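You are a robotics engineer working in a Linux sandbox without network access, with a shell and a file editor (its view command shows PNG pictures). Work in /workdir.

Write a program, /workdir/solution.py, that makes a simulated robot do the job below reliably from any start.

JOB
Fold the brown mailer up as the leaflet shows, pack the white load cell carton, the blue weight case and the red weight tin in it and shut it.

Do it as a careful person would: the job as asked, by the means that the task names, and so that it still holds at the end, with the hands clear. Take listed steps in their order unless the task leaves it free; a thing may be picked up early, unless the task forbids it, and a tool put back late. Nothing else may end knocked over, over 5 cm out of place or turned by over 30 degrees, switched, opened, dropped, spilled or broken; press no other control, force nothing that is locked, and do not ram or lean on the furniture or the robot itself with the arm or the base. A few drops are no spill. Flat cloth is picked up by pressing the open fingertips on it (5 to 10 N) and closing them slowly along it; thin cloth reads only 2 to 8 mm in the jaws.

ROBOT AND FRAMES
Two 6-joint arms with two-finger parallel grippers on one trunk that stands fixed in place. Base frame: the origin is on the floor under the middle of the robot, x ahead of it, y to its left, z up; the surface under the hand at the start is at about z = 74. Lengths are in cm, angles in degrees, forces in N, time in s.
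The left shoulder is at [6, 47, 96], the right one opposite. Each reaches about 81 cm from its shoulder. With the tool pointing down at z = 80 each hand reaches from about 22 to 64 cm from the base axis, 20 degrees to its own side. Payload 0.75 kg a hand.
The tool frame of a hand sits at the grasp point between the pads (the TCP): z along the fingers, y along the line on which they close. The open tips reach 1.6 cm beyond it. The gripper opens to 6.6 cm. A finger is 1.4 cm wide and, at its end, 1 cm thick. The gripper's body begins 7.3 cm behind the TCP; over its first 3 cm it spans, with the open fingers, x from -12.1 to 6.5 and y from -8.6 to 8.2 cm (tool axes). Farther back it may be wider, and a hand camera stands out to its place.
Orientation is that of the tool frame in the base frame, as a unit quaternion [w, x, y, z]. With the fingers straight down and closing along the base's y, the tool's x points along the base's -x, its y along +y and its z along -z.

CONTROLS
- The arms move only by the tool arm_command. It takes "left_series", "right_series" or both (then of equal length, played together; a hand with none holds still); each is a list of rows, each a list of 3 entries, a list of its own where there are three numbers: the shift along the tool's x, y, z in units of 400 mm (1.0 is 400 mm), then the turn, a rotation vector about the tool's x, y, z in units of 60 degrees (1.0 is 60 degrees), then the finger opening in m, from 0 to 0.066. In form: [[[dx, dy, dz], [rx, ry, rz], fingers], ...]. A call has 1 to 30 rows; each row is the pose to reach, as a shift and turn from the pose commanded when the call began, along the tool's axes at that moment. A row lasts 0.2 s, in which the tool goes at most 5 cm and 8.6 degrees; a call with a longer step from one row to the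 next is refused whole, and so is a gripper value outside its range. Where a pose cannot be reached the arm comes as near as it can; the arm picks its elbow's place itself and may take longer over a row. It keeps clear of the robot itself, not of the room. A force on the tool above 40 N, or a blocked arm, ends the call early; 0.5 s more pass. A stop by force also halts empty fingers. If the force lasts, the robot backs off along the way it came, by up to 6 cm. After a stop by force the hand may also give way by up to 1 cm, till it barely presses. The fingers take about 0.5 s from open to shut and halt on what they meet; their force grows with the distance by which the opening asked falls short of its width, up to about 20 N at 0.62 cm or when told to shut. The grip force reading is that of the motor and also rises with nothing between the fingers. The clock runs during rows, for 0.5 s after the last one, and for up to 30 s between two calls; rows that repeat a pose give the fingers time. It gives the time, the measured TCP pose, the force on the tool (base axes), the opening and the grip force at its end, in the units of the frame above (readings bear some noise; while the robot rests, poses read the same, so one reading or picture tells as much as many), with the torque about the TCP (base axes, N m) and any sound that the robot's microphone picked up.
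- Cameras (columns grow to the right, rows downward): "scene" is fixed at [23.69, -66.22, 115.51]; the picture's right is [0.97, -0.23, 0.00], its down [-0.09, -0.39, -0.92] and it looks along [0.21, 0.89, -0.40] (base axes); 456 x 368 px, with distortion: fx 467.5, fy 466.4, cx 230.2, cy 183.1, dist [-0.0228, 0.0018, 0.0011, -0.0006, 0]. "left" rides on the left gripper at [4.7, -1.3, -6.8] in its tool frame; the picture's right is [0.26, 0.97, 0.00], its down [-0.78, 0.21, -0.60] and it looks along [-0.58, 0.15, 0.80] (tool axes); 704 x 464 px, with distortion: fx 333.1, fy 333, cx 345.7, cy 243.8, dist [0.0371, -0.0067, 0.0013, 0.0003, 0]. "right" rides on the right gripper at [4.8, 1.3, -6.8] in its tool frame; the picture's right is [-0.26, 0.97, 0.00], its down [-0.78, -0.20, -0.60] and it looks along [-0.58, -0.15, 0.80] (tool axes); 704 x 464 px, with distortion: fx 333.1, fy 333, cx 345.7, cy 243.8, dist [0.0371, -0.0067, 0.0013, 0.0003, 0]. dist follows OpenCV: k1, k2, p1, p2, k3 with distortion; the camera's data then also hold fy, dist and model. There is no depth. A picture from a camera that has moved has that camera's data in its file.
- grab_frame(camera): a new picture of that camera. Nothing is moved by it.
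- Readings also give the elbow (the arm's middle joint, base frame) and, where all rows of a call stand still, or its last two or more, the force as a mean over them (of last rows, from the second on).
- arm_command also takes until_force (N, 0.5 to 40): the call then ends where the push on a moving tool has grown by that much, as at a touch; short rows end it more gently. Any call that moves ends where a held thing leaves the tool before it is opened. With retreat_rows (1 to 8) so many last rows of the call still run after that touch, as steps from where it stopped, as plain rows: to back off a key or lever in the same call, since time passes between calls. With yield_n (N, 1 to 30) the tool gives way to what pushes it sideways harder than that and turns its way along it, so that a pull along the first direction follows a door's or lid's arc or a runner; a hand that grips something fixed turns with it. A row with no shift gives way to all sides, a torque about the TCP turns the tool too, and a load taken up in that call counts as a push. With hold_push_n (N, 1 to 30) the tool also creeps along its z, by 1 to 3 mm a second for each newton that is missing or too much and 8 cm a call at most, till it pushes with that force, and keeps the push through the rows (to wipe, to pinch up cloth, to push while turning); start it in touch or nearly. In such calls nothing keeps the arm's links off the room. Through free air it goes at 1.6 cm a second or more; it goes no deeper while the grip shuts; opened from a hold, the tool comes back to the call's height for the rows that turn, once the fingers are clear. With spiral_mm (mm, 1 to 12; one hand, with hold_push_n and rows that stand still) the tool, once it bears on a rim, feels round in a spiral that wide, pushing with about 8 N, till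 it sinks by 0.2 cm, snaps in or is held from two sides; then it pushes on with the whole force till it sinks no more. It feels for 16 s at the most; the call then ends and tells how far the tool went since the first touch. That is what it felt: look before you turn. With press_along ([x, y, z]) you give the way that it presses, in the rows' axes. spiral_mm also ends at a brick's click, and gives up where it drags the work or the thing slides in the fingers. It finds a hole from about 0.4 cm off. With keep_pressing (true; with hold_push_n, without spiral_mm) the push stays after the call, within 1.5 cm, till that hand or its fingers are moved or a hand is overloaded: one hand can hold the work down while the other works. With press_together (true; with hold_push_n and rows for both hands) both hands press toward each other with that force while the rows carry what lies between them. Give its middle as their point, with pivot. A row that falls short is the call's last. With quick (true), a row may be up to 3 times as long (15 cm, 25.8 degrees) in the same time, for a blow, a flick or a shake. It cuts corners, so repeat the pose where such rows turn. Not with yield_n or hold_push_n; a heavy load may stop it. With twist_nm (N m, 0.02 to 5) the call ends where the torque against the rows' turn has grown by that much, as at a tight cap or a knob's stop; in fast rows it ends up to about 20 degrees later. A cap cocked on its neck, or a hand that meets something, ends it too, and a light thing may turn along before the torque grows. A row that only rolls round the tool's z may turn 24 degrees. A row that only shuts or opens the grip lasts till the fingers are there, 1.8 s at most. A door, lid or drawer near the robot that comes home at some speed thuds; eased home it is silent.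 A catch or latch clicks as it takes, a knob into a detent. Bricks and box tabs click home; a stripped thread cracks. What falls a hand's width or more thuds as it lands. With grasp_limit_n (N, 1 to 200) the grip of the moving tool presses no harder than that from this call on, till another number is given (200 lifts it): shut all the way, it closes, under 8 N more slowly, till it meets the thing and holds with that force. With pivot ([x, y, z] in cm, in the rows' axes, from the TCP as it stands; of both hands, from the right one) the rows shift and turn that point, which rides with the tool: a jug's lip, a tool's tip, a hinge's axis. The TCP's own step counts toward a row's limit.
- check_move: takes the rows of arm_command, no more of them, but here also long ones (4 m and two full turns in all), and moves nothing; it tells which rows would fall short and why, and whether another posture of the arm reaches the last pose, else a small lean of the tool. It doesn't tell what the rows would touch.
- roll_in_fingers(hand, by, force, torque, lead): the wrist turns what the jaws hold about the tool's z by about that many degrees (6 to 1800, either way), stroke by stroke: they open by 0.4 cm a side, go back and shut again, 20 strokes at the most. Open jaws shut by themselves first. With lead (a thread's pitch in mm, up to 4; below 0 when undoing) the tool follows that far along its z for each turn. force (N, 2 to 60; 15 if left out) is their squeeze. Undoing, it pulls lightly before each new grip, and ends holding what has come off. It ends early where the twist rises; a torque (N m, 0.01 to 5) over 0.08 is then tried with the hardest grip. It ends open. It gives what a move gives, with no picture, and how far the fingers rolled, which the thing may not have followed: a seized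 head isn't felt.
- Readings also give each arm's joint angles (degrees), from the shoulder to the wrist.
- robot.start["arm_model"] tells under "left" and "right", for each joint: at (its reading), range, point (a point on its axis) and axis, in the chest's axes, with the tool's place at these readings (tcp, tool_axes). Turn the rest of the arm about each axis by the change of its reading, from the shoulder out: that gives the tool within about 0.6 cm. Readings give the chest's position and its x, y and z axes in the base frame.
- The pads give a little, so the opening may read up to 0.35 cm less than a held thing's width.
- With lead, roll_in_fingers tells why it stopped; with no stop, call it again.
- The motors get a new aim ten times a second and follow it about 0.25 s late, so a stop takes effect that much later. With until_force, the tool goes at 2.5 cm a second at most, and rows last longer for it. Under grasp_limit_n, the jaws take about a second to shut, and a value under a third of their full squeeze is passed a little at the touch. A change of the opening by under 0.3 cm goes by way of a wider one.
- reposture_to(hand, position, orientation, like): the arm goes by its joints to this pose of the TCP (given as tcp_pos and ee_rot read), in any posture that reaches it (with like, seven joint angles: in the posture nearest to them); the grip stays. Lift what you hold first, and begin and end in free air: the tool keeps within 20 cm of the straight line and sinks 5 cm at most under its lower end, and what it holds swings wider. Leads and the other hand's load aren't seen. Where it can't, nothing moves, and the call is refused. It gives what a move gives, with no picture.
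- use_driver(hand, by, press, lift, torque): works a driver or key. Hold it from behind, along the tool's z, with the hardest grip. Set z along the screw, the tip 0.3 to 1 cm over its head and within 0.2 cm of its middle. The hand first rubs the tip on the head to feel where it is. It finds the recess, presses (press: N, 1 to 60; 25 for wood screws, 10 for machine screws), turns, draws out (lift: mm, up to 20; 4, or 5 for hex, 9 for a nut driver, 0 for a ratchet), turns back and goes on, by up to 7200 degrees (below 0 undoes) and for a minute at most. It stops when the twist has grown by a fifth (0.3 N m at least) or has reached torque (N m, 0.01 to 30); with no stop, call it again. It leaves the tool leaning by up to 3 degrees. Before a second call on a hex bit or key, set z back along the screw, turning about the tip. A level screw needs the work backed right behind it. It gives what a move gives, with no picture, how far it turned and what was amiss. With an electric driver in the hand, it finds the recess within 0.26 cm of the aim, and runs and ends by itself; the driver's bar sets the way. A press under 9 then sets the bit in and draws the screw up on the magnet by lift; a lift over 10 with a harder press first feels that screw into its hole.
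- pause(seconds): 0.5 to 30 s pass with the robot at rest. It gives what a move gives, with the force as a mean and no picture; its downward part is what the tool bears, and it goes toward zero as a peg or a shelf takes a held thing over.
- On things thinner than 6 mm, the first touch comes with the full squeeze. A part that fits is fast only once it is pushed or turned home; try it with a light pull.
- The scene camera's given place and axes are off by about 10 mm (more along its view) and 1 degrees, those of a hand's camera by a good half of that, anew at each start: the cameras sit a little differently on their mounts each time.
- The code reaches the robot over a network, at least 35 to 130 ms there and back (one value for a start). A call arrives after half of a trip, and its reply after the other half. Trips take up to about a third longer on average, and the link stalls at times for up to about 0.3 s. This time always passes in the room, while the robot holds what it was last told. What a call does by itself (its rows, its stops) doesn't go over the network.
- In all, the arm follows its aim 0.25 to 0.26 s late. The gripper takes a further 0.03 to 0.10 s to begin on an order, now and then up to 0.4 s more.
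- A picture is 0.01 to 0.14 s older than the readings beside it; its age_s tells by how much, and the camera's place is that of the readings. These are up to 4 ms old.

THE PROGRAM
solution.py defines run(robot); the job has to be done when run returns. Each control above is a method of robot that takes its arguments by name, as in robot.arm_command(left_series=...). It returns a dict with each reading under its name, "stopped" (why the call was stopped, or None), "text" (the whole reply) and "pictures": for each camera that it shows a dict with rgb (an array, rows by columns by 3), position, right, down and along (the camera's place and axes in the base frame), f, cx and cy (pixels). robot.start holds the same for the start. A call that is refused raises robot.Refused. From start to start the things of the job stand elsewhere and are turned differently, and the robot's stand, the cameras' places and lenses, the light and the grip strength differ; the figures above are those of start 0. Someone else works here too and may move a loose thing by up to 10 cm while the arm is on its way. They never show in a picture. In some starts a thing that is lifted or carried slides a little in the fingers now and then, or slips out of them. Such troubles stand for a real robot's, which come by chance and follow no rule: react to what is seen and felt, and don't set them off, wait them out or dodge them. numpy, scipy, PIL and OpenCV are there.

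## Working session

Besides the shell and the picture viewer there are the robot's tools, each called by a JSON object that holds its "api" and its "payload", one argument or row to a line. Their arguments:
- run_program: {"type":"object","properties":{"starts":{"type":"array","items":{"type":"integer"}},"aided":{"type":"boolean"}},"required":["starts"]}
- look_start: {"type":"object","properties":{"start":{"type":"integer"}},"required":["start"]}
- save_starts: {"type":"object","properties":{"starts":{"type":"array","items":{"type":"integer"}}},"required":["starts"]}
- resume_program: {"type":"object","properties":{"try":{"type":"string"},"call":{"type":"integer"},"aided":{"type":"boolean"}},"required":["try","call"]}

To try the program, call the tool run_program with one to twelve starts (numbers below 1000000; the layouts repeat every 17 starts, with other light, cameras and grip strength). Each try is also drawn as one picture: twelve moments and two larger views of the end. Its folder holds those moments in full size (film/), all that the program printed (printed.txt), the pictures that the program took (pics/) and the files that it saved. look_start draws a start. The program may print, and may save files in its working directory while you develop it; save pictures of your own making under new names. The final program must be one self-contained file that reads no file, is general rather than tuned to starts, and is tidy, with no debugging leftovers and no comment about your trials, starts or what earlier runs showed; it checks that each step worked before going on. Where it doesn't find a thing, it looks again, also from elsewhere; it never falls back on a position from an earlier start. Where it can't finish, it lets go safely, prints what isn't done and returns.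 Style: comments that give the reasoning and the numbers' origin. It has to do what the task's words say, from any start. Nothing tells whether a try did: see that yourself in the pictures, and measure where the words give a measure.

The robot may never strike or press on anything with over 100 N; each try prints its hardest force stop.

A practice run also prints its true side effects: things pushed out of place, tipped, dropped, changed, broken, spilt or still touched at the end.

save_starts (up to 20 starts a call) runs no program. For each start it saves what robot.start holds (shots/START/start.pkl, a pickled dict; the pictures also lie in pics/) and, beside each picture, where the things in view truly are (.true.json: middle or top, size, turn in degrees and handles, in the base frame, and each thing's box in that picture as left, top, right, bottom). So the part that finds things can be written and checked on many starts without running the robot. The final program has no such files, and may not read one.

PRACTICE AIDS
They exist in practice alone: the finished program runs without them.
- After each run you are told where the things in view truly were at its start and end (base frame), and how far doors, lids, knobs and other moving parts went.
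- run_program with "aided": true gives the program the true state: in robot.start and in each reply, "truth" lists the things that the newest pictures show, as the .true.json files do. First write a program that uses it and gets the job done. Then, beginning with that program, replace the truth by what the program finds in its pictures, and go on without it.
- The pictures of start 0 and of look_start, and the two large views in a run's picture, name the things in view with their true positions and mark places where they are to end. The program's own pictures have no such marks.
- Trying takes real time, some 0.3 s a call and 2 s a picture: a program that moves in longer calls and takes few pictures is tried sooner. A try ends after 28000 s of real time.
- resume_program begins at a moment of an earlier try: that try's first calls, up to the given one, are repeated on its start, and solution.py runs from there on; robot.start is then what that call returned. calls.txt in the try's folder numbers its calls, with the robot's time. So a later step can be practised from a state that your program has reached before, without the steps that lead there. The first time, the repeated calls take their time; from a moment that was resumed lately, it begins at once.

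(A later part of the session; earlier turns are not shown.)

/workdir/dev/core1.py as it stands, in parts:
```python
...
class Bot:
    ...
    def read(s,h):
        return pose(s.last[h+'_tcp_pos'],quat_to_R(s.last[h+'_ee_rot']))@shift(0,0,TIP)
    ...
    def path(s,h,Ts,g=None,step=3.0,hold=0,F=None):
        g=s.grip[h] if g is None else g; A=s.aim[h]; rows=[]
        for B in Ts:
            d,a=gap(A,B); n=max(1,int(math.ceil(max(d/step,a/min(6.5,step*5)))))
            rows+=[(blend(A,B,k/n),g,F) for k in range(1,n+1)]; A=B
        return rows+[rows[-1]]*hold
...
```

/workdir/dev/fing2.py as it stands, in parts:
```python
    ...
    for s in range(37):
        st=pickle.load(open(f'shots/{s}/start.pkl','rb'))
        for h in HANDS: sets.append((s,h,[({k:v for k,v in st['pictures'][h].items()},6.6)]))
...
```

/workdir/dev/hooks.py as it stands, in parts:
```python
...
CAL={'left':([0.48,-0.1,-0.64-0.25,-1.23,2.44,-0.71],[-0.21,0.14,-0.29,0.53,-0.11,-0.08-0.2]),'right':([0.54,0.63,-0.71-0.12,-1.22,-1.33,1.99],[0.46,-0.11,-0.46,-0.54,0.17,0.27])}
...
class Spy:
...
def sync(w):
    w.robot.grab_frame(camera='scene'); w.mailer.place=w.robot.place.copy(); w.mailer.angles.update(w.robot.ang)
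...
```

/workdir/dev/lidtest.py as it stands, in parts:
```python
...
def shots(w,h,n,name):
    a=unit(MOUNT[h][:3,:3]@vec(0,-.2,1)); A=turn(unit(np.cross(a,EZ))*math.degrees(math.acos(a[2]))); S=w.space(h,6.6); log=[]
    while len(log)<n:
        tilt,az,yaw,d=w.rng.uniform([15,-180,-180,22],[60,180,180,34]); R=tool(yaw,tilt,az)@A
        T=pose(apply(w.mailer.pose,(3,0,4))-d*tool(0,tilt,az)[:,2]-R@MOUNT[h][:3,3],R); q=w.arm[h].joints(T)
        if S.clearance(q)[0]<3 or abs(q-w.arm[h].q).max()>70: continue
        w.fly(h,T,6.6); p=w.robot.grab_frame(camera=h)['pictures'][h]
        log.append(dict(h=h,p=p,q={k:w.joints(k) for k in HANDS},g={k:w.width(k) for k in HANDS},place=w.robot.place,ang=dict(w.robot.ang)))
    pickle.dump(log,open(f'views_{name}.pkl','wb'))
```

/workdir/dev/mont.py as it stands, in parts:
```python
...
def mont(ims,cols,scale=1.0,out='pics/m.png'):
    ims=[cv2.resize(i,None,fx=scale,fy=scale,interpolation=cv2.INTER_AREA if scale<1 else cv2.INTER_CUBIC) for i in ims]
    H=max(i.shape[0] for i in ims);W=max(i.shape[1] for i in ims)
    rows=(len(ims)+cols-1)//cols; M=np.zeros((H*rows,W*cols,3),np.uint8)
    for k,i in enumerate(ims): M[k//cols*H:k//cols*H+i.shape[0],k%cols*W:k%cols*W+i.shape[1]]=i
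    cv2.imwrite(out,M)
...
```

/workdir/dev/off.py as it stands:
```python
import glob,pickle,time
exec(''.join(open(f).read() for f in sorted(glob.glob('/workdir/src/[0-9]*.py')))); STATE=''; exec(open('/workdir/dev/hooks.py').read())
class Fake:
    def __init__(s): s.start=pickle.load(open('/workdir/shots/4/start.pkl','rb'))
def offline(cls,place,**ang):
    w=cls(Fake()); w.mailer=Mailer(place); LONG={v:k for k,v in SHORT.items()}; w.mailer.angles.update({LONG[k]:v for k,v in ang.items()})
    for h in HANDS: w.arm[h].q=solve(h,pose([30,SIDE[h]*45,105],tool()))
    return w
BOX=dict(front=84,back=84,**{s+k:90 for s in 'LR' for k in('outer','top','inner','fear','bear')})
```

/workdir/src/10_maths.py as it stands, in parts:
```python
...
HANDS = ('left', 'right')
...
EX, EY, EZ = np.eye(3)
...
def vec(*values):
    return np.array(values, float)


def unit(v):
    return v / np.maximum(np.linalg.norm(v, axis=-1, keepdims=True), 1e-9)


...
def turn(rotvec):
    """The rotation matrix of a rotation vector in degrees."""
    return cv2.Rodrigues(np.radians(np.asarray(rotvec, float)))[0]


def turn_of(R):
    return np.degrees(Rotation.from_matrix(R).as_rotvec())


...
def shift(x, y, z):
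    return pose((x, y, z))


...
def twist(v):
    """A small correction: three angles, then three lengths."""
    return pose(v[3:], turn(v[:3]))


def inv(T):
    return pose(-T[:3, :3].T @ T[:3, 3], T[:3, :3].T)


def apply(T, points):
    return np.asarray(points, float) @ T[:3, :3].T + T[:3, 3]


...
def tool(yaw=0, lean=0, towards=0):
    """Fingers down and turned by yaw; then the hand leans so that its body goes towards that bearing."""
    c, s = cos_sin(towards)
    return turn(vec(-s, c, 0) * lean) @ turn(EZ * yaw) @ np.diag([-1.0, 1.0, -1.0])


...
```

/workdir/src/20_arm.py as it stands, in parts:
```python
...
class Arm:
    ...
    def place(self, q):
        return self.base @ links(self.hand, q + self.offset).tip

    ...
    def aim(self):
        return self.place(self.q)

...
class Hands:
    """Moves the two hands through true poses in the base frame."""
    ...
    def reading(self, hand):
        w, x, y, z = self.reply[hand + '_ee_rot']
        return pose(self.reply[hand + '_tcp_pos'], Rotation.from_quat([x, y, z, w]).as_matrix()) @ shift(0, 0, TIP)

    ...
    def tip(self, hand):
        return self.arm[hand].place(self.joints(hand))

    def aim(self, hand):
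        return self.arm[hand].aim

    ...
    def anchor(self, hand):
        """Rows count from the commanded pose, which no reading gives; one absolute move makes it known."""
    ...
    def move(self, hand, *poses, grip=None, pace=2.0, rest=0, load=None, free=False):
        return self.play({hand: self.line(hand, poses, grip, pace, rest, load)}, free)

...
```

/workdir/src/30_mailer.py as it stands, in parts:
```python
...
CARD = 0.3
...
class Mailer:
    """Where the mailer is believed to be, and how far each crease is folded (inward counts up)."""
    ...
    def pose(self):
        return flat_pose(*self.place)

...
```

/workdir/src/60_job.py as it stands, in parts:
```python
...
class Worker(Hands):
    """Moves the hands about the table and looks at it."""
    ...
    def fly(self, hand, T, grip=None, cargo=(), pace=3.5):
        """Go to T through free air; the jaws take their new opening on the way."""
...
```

```bash
cd /workdir; cat dev/mont.py; cat > /tmp/v.py <<'EOF'
import pickle,numpy as np,cv2,sys
sys.path.insert(0,'dev'); from mont import mont
ims=[]
for f in('046_start4/views_a','046_start4/views_b','047_start4/views_c'):
    L=pickle.load(open(f'runs/{f}.pkl','rb')); print(f,len(L),L[0]['place'],{k:round(v) for k,v in L[0]['ang'].items()})
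    ims+=[d['p']['rgb'][...,::-1] for d in L[:3]]
for s in(3,10,14):
    L=pickle.load(open(f'runs/045_start{s}/log.pkl','rb')); print(s,len(L)); ims.append(L[3][1]['rgb'][...,::-1])
mont(ims,3,.65)
EOF
python /tmp/v.py
```

```text
import sys,glob,cv2,numpy as np
def mont(ims,cols,scale=1.0,out='pics/m.png'):
    ims=[cv2.resize(i,None,fx=scale,fy=scale,interpolation=cv2.INTER_AREA if scale<1 else cv2.INTER_CUBIC) for i in ims]
    H=max(i.shape[0] for i in ims);W=max(i.shape[1] for i in ims)
    rows=(len(ims)+cols-1)//cols; M=np.zeros((H*rows,W*cols,3),np.uint8)
    for k,i in enumerate(ims): M[k//cols*H:k//cols*H+i.shape[0],k%cols*W:k%cols*W+i.shape[1]]=i
    cv2.imwrite(out,M)
if __name__=='__main__':
    cols=int(sys.argv[1]);sc=float(sys.argv[2]); fs=sys.argv[3:]
    ims=[]
    for f in fs:
        i=cv2.imread(f); cv2.putText(i,f.split('/')[-1][:-4],(3,14),0,0.5,(0,255,255),1); ims.append(i)
    mont(ims,cols,sc)
046_start4/views_a 2 [33.3 -1.1  6. ] {'front': 84, 'back': 84, 'lid': -42, 'tuck': 93, 'left front ear': 89, 'left back ear': 89, 'left outer': 90, 'left top': 89, 'left inner': 90, 'left wing': 58, 'right front ear': 90, 'right back ear': 90, 'right outer': 90, 'right top': 79, 'right inner': 100, 'right wing': 58}
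046_start4/views_b 2 [33.3 -1.1  6. ] {'front': 84, 'back': 84, 'lid': -42, 'tuck': 93, 'left front ear': 89, 'left back ear': 89, 'left outer': 90, 'left top': 89, 'left inner': 90, 'left wing': 58, 'right front ear': 90, 'right back ear': 90, 'right outer': 90, 'right top': 79, 'right inner': 100, 'right wing': 58}
047_start4/views_c 2 [27.3 -0.1 10. ] {'front': 84, 'back': 84, 'lid': 55, 'tuck': 91, 'left front ear': 89, 'left back ear': 89, 'left outer': 90, 'left top': 89, 'left inner': 90, 'left wing': 101, 'right front ear': 90, 'right back ear': 90, 'right outer': 90, 'right top': 79, 'right inner': 100, 'right wing': 90}
3 23
10 23
14 23
```

View /workdir/pics/m.png

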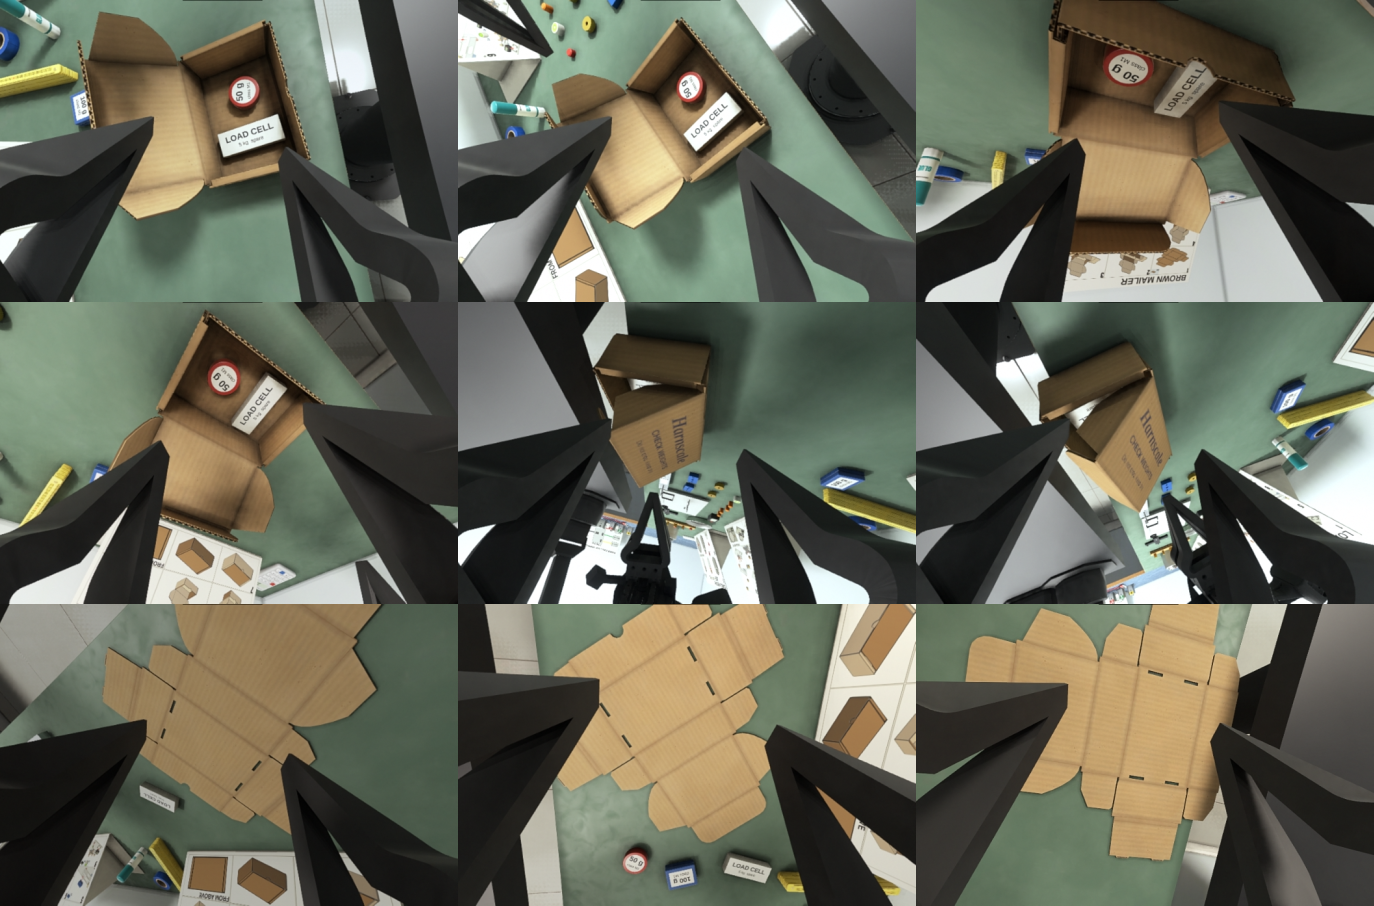

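```bash
cd /workdir; cat > /tmp/c.py <<'EOF'
import sys,json,glob; sys.path.insert(0,'dev')
exec(open('/workdir/dev/off.py').read()); from mont import mont
import flat0
rows=[];ims=[]
for s in range(37):
    st=pickle.load(open(f'shots/{s}/start.pkl','rb'))
    for h in HANDS:
        p=st['pictures'][h]; im=cv2.GaussianBlur(p['rgb'].astype(np.float32),(0,0),1.2)+4; L=np.log(im); a=L[...,0]-L[...,1]; b=L[...,2]-L[...,1]; v=im[...,1]
        card=(a>.15)&(b<-.25)&(v>40); mat=(a<-.1)&(b<0)&(v>40); fin=np.zeros_like(mat); fin[330:400,60:120]=1; fin[400:460,600:690]=1
        f=lambda m:[np.median(x[m]) if m.sum()>500 else np.nan for x in(a,b,v)]
        rows.append(f(card)+f(mat)+f(fin)+[np.std((p['rgb'][330:400,60:120,1].astype(float)-im[330:400,60:120,1]))])
R=np.array(rows); np.set_printoptions(precision=3)
print('card a b v | mat a b v | finger a b v | noise')
for q in(0,10,50,90,100): print(np.nanpercentile(R,q,axis=0))
print(np.corrcoef(R[~np.isnan(R).any(1)].T)[[0,1],[3,4]])
ims=[]
for f in('046_start4/views_a','047_start4/views_c'):
    for d in pickle.load(open(f'runs/{f}.pkl','rb')):
        im=cv2.GaussianBlur(d['p']['rgb'].astype(np.float32),(0,0),.8)+4; L=np.log(im); a=L[...,0]-L[...,1]; b=L[...,2]-L[...,1]
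        ims+=[cv2.applyColorMap(np.clip(128+a*300,0,255).astype(np.uint8),cv2.COLORMAP_TURBO),cv2.applyColorMap(np.clip(180+b*220,0,255).astype(np.uint8),cv2.COLORMAP_TURBO),np.repeat(np.clip((L[...,1]-2)*70,0,255).astype(np.uint8)[...,None],3,2)]
mont(ims[:3]+ims[6:],3,.65)
EOF
python /tmp/c.py
```

```text
card a b v | mat a b v | finger a b v | noise
[ 0.154 -0.542 95.866 -0.269 -0.232 88.347 -0.092 -0.177 17.447  0.7  ]
[  0.166  -0.38  113.594  -0.224  -0.206  97.869  -0.051  -0.093  23.509   0.908]
[  0.196  -0.35  138.376  -0.167  -0.178 118.684   0.013  -0.049  44.863   6.72 ]
[  0.248  -0.306 166.298  -0.119  -0.11  144.878   0.07    0.005  73.213  11.827]
[  0.382  -0.271 195.136  -0.108  -0.083 171.042   0.241   0.057 209.543  15.038]
[0.762 0.761]
```

View /workdir/pics/m.png

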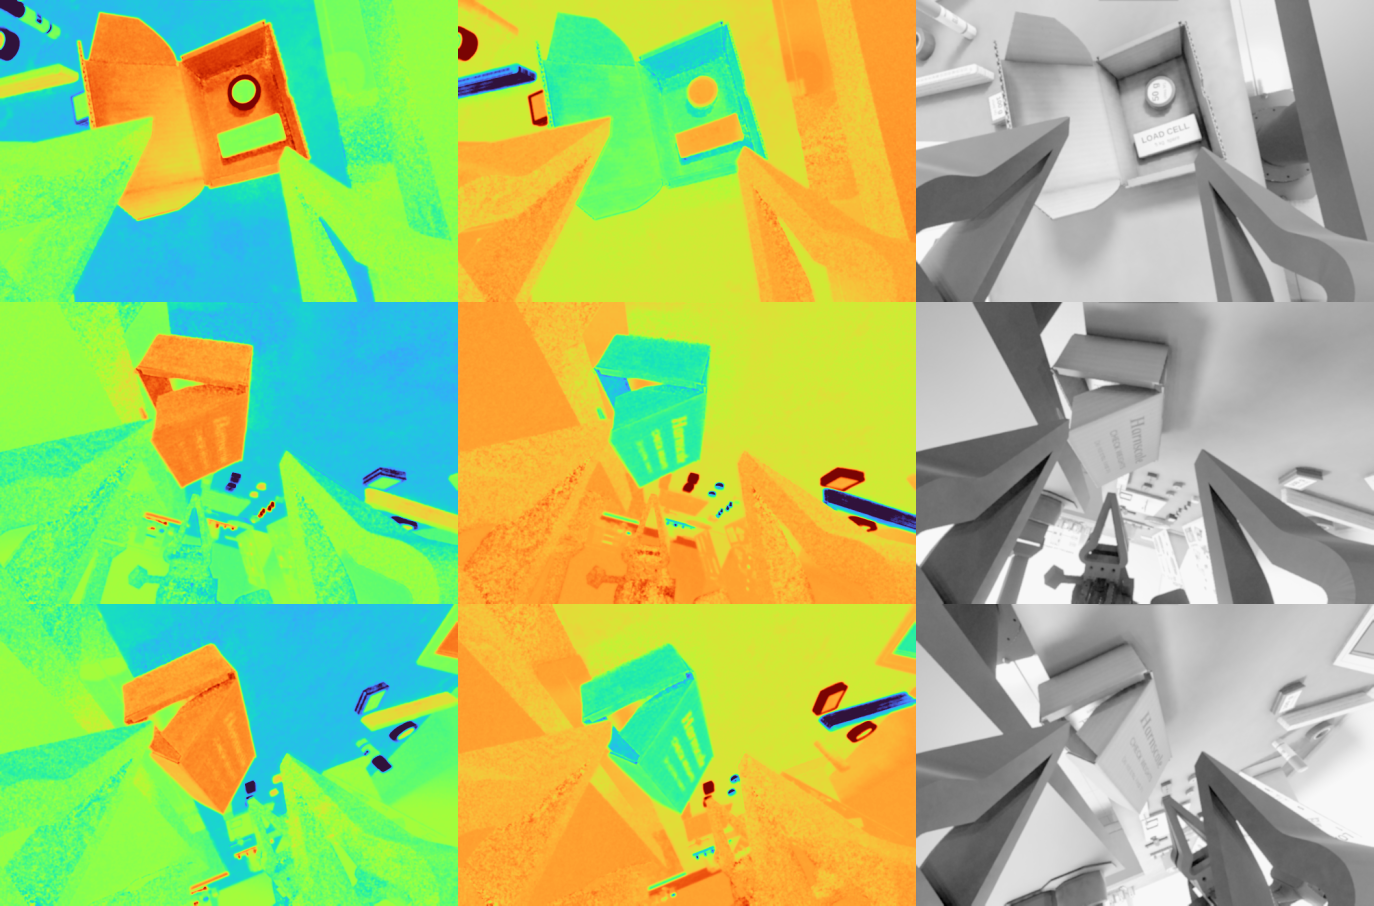

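```bash
cd /workdir; cat <<'EOF' | dev/b.sh
def run(robot):
    w=Worker(Spy(robot)); w.mailer=Mailer((0,0,0))
    for h in HANDS:
        a=w.arm[h]; dq,bb=CAL[h]; a.offset=vec(*dq); a.base=shift(35,0,74)@twist(vec(*bb))@shift(-35,0,-74); w.anchor(h)
    sync(w); w.fly('right',pose([32,-38,100],tool(20))); h='left'
    def tow(p,g,f,d,dh,pace=.6):
        sync(w); G=pose((*p,CARD),tool(-30)); T=w.mailer.pose@G; w.fly(h,shift(0,0,4)@T,g); w.move(h,shift(0,0,.6)@T,free=True); w.move(h,T,pace=.3,load=-f*EZ,rest=2); sync(w)
        A=w.tip(h); P0=w.mailer.place.copy(); c=apply(inv(w.mailer.pose),A[:3,3]); B=pose(T[:3,3]+vec(*d,0),turn(EZ*dh)@T[:3,:3])
        w.move(h,B,pace=pace,load=-f*EZ+.35*f*unit(vec(*d,0)),rest=2); sync(w); E=w.tip(h)
        print(p,g,f,d,dh,'tip',(E-A)[:3,3].round(1),turn_of(E[:3,:3]@A[:3,:3].T).round(0),'card',(apply(w.mailer.pose,c)-A[:3,3])[:2].round(1),(w.mailer.place-P0)[2],'z',round(E[2,3]-74,2),np.round(w.reply[h+'_force']))
        w.move(h,w.aim(h),rest=1,load=-f*EZ); w.move(h,shift(0,0,3)@w.aim(h),pace=.5)
    tow((5.3,0),0,8,(0,6),0); tow((5.3,0),0,4,(0,6),0); tow((5.3,0),6.6,8,(0,-6),0); tow((5.3,0),6.6,8,(0,0),-20); tow((5.3,0),6.6,14,(0,0),20); tow((5.3,0),0,8,(0,0),-20); tow((0,15),0,8,(-4,0),0); tow((0,15),0,8,(4,0),0,1.5);  tow((5.3,0),0,14,(0,6),0,1.5)
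EOF
```

```text
(no output)
```

{"api": "run_program", "payload": {
  "starts": [4],
  "aided": true
}}

```text
start 4: the program crashed; ended at 79 s after 73 calls; force stops 1, the hardest at 40 N; side effects: order box left roll is still touched; order box left inner is still touched; picture: runs/056_start4/film.png
truly, at the start (base frame, cm): brown mailer middle [34.8, 8.3, 74.1], turned -77.0 degrees; white load cell carton middle [52.6, -9.3, 74.8], turned 161.0 degrees; brown mailer inside top [35.2, 8.4, 74.3], turned -77.0 degrees; blue weight case middle [61.7, -8.8, 74.8], turned 97.0 degrees; red weight tin middle [54.4, -17.0, 74.8], turned -71.0 degrees; brown mailer left back ear middle [40.5, 20.9, 74.1], turned to 0.0 degrees (shut 90.0, open 0.0); brown mailer left outer wall middle [32.1, 19.8, 74.1], turned to -0.0 degrees (shut 90.0, open 0.0); brown mailer left wall top middle [31.4, 22.9, 74.1], turned to 0.0 degrees (shut 90.0, open 0.0); brown mailer back wall middle [43.1, 10.3, 74.1], turned to -0.0 degrees (shut 90.0, open 0.0); brown mailer left inner wall middle [30.6, 26.0, 74.1], turned to 0.0 degrees (shut 90.0, open 0.0); brown mailer left lid wing middle [49.1, 21.8, 74.1], turned to 0.0 degrees (shut 90.0, open 0.0); blue spacer middle [36.5, -29.0, 74.6], turned -86.0 degrees; brown mailer left front ear middle [24.1, 17.1, 74.1], turned to -0.0 degrees (shut 90.0, open 0.0); thumb nut middle [44.0, -29.0, 74.7], turned 0.0 degrees; brown mailer lid middle [51.3, 12.2, 74.1], turned to -0.0 degrees (shut 90.0, open 0.0); brown mailer right inner wall middle [38.9, -9.4, 74.1], turned to 0.0 degrees (shut 90.0, open 0.0)
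truly, at the end (base frame, cm): brown mailer middle [35.0, 11.6, 74.1], turned -72.0 degrees; white load cell carton middle [52.6, -9.3, 74.8], turned 161.0 degrees; brown mailer inside top [35.4, 11.8, 74.3], turned -72.0 degrees; blue weight case middle [61.7, -8.8, 74.8], turned 97.0 degrees; red weight tin middle [54.4, -17.0, 74.8], turned -71.0 degrees; brown mailer left wall top middle [30.4, 25.9, 74.1], turned to -0.1 degrees (shut 90.0, open 0.0); brown mailer left inner wall middle [29.4, 28.9, 74.1], turned to 0.1 degrees (shut 90.0, open 0.0); brown mailer left outer wall middle [31.4, 22.8, 74.1], turned to -0.0 degrees (shut 90.0, open 0.0); brown mailer left front ear middle [23.6, 19.5, 74.2], turned to 0.0 degrees (shut 90.0, open 0.0); brown mailer left back ear middle [39.6, 24.7, 74.2], turned to 0.2 degrees (shut 90.0, open 0.0); brown mailer front wall middle [26.9, 9.0, 74.2], turned to 0.1 degrees (shut 90.0, open 0.0); brown mailer left lid wing middle [48.2, 26.2, 74.2], turned to 0.1 degrees (shut 90.0, open 0.0); brown mailer back wall middle [43.1, 14.3, 74.1], turned to 0.0 degrees (shut 90.0, open 0.0); brown mailer lid middle [51.1, 16.8, 74.2], turned to 0.0 degrees (shut 90.0, open 0.0); bar load cell middle [29.0, -33.5, 76.5], turned -90.0 degrees; blue spacer middle [36.5, -37.5, 74.6], turned -95.0 degrees
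truly, parts that move: brown mailer left back ear turns from 90 (shut) to 0 (open) degrees: 0 at the start, 0 to 0.2 on the way, 0.2 at the end; brown mailer left outer wall turns from 90 (shut) to 0 (open) degrees: -0 at the start, -0 to 0.2 on the way, -0 at the end; brown mailer left wall top turns from 90 (shut) to 0 (open) degrees: 0 at the start, -0.2 to 0 on the way, -0.1 at the end; brown mailer back wall turns from 90 (shut) to 0 (open) degrees: -0 at the start, -0 to -0 on the way, 0 at the end; brown mailer left inner wall turns from 90 (shut) to 0 (open) degrees: 0 at the start, 0 to 0.3 on the way, 0.1 at the end; brown mailer left lid wing turns from 90 (shut) to 0 (open) degrees: 0 at the start, 0 to 0.1 on the way, 0.1 at the end; brown mailer left front ear turns from 90 (shut) to 0 (open) degrees: -0 at the start, -0 to -0 on the way, 0 at the end; brown mailer lid turns from 90 (shut) to 0 (open) degrees: -0 at the start, -0 to -0 on the way, 0 at the end
(5.3, 0) 0 8 (0, 6) 0 tip [0.5 6.7 0. ] [ 1. -0. -0.] card [0.4 5.6] 0.0 z 0.34 [ 4. -8.  4.]
(5.3, 0) 0 4 (0, 6) 0 tip [0.1 5.6 0. ] [ 0. -0. -1.] card [0.2 4.3] 0.0 z 0.33 [ 3. -5.  1.]
(5.3, 0) 6.6 8 (0, -6) 0 tip [ 0.3 -6.3  0.1] [-1. -0.  2.] card [ 0.4 -5.6] 1.0 z 0.38 [-4. 10. 14.]
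(5.3, 0) 6.6 8 (0, 0) -20 tip [0.1 0.1 0. ] [ -0.   0. -17.] card [ 0.  -0.1] -1.0 z 0.31 [-2.  2. 16.]
(5.3, 0) 6.6 14 (0, 0) 20 tip [-0.8 -0.3  0. ] [ 1.  0. 16.] card [ 0.2 -0.1] 1.0 z 0.33 [-8.  6. 27.]
(5.3, 0) 0 8 (0, 0) -20 tip [0.1 0.2 0. ] [ -0.   0. -19.] card [-0. -0.] 0.0 z 0.31 [-8.  7. 19.]
(0, 15) 0 8 (-4, 0) 0 tip [-4.1 -0.2  0. ] [0. 0. 1.] card [-3.5 -0.2] 5.0 z 0.2 [ 6. -2.  1.]
   !! 73 ['stopped in row 3 (left hand): the force on the tool passed its limit at 40 N (the readings are from after the stop); the commanded pose is now the mea']
Traceback (most recent call last):
  File "solution.py", line 606, in run
    tow((5.3,0),0,8,(0,6),0); tow((5.3,0),0,4,(0,6),0); tow((5.3,0),6.6,8,(0,-6),0); tow((5.3,0),6.6,8,(0,0),-20); tow((5.3,0),6.6,14,(0,0),20); tow((5.3,0),0,8,(0,0),-20); tow((0,15),0,8,(-4,0),0); tow((0,15),0,8,(4,0),0,1.5);  tow((5.3,0),0,14,(0,6),0,1.5)
                                                                                                                                                                                                       ~~~^^^^^^^^^^^^^^^^^^^^^^^^
  File "solution.py", line 603, in tow
    w.move(h,B,pace=pace,load=-f*EZ+.35*f*unit(vec(*d,0)),rest=2); sync(w); E=w.tip(h)
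    ~~~~~~^^^^^^^^^^^^^^^^^^^^^^^^^^^^^^^^^^^^^^^^^^^^^^^^^^^^^^^
  File "solution.py", line 316, in move
    return self.play({hand: self.line(hand, poses, grip, pace, rest, load)}, free)
           ~~~~~~~~~^^^^^^^^^^^^^^^^^^^^^^^^^^^^^^^^^^^^^^^^^^^^^^^^^^^^^^^^^^^^^^
  File "solution.py", line 298, in play
    raise Snag(trouble)
<run_path>.Snag: stopped in row 3 (left hand): the force on the tool passed its limit at 40 N (the readings are from after the stop); the commanded pose is now the measured one
```

```bash
cd /workdir
cat > /tmp/c.py <<'EOF'
exec(open('/workdir/dev/off.py').read())
L=pickle.load(open('runs/045_start3/log.pkl','rb'))
c,p,r,t=L[3]; np.set_printoptions(precision=6); print({k:v for k,v in p.items() if k!='rgb'}); print({k:v for k,v in r.items() if k!='text' and 'left' in k})
class F: pass
for c,p,r,t in L[1:6]:
    f=F(); f.start=r; h=Hands(f); C=pose(p['position'],np.c_[p['right'],p['down'],p['along']]); E=inv(h.reading(c))@C; print(c,E[:3,3].round(2),turn_of(E[:3,:3]).round(2))
EOF
python /tmp/c.py; grep -n "grab" runs/056_start4/calls.txt | head -2; ls runs/056_start4 runs/056_start4/pics | head; cat runs/056_start4/pics/*.json | head -c 600
```

```text
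{'position': array([ 40.19,  34.32, 102.71]), 'right': array([ 0.3747,  0.8297, -0.4138]), 'down': array([ 0.858 , -0.1411,  0.4939]), 'along': array([ 0.3514, -0.5401, -0.7648]), 'f': 333.1, 'cx': 345.7, 'cy': 243.8, 'fy': 333.0, 'dist': array([ 0.0371, -0.0067,  0.0013,  0.0003,  0.    ]), 'model': 'radial', 'age_s': 0.037}
{'left_tcp_pos': [43.15, 29.91, 96.22], 'left_ee_rot': [-0.05, 0.334, 0.918, -0.208], 'left_force': [8.0, -2.0, -0.3], 'left_ft_torque': [0.07, 0.1, -0.07], 'left_gripper_width': 6.58, 'left_gripper_force': 0.0, 'left_joint angles': [13.7, 16.5, 0.0, 90.3, 23.3, 82.7, -31.3], 'left_elbow': [19.69, 43.69, 122.73], "left joints allow a turn about the tool's z of": [140.0, -200.0]}
left [ 4.8  -1.19 -8.38] [-31.06 -23.94  72.31]
left [ 4.81 -1.38 -8.41] [-31.22 -23.87  72.37]
left [ 4.77 -1.4  -8.35] [-31.19 -24.03  72.4 ]
left [ 4.63 -1.22 -8.45] [-31.12 -23.95  72.45]
left [ 4.7  -1.14 -8.43] [-31.05 -24.07  72.4 ]
3:3 1.8 s grab_frame
5:5 4.0 s grab_frame
runs/056_start4:
calls.txt
film
film.png
pics
printed.txt
solution.py

runs/056_start4/pics:
000_left.json
{"position": [33.0, 16.76, 107.48], "right": [-0.2552, 0.9668, 0.0119], "down": [0.7817, 0.1989, 0.5912], "along": [0.5691, 0.1602, -0.8064], "f": 333.1, "cx": 345.7, "cy": 243.8, "fy": 333.0, "dist": [0.0371, -0.0067, 0.0013, 0.0003, 0], "model": "radial", "age_s": 0.106}{"position": [31.17, -20.07, 109.59], "right": [0.2502, 0.9681, -0.0114], "down": [0.7816, -0.195, 0.5925], "along": [0.5714, -0.1573, -0.8054], "f": 333.1, "cx": 345.7, "cy": 243.8, "fy": 333.0, "dist": [0.0371, -0.0067, 0.0013, 0.0003, 0], "model": "radial", "age_s": 0.125}{"position": [10.6, -72.74, 103.69], "right": [0.92
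```

```bash
cd /workdir; cat > /tmp/c.py <<'EOF'
exec(open('/workdir/dev/off.py').read())
class F: pass
np.set_printoptions(precision=3)
for c in HANDS:
    A=[]
    for s in range(37):
        f=F(); f.start=r=pickle.load(open(f'shots/{s}/start.pkl','rb')); p=r['pictures'][c]; h=Hands(f); C=pose(p['position'],np.c_[p['right'],p['down'],p['along']]); E=inv(h.reading(c))@C; A.append(np.r_[E[:3,3],turn_of(E[:3,:3]),p['f'],p['cx'],p['cy'],p['dist'][0]])
    print(np.mean(A,0),np.std(A,0))
for s in(3,10,14,6):
    L=pickle.load(open(f'runs/045_start{s}/log.pkl','rb'))
    for c in HANDS:
        A=[]
        for cc,p,r,t in L:
            if cc==c: f=F(); f.start=r; h=Hands(f); C=pose(p['position'],np.c_[p['right'],p['down'],p['along']]); E=inv(h.reading(c))@C; A.append(np.r_[E[:3,3],turn_of(E[:3,:3])])
        print(s,c,np.mean(A,0),np.std(A,0))
print([(t['name'],t['centre'],t['yaw'],t['size']) for t in L[0][3] if t['name'] in('brown mailer','red weight tin','blue weight case','white load cell carton')])
EOF
python /tmp/c.py
```

```text
[  4.749  -1.259  -8.393 -31.168 -23.968  72.414 333.1   345.7   243.8     0.037] [0.084 0.066 0.043 0.057 0.078 0.079 0.    0.    0.    0.   ]
[  4.739   1.257  -8.318 -25.64  -33.359 100.813 333.1   345.7   243.8     0.037] [0.042 0.025 0.041 0.061 0.052 0.071 0.    0.    0.    0.   ]
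3 left [  4.721  -1.263  -8.426 -31.131 -23.986  72.366] [0.058 0.09  0.041 0.061 0.077 0.041]
3 right [  4.703   1.258  -8.341 -25.69  -33.366 100.769] [0.037 0.034 0.025 0.064 0.079 0.112]
10 left [  4.726  -1.295  -8.405 -31.131 -24.009  72.355] [0.034 0.056 0.03  0.093 0.084 0.101]
10 right [  4.72    1.268  -8.355 -25.674 -33.332 100.738] [0.023 0.027 0.023 0.099 0.132 0.105]
14 left [  4.782  -1.245  -8.388 -31.133 -23.971  72.445] [0.051 0.032 0.038 0.054 0.088 0.082]
14 right [  4.734   1.293  -8.353 -25.703 -33.373 100.779] [0.025 0.027 0.018 0.056 0.095 0.058]
6 left [  4.722  -1.308  -8.412 -31.033 -23.917  72.415] [0.05  0.032 0.031 0.068 0.057 0.03 ]
6 right [  4.739   1.277  -8.354 -25.66  -33.295 100.794] [0. 0. 0. 0. 0. 0.]
[('brown mailer', [41.3, 27.8, 74.1], -99.0, [17.6, 11.3, 0.3]), ('white load cell carton', [38.4, -5.5, 74.8], -169.0, [8.8, 3.4, 1.7]), ('blue weight case', [56.5, -18.6, 74.8], -163.0, [5.6, 4.4, 1.7]), ('red weight tin', [47.7, -8.2, 74.8], 42.0, [4.4, 4.4, 1.7])]
```

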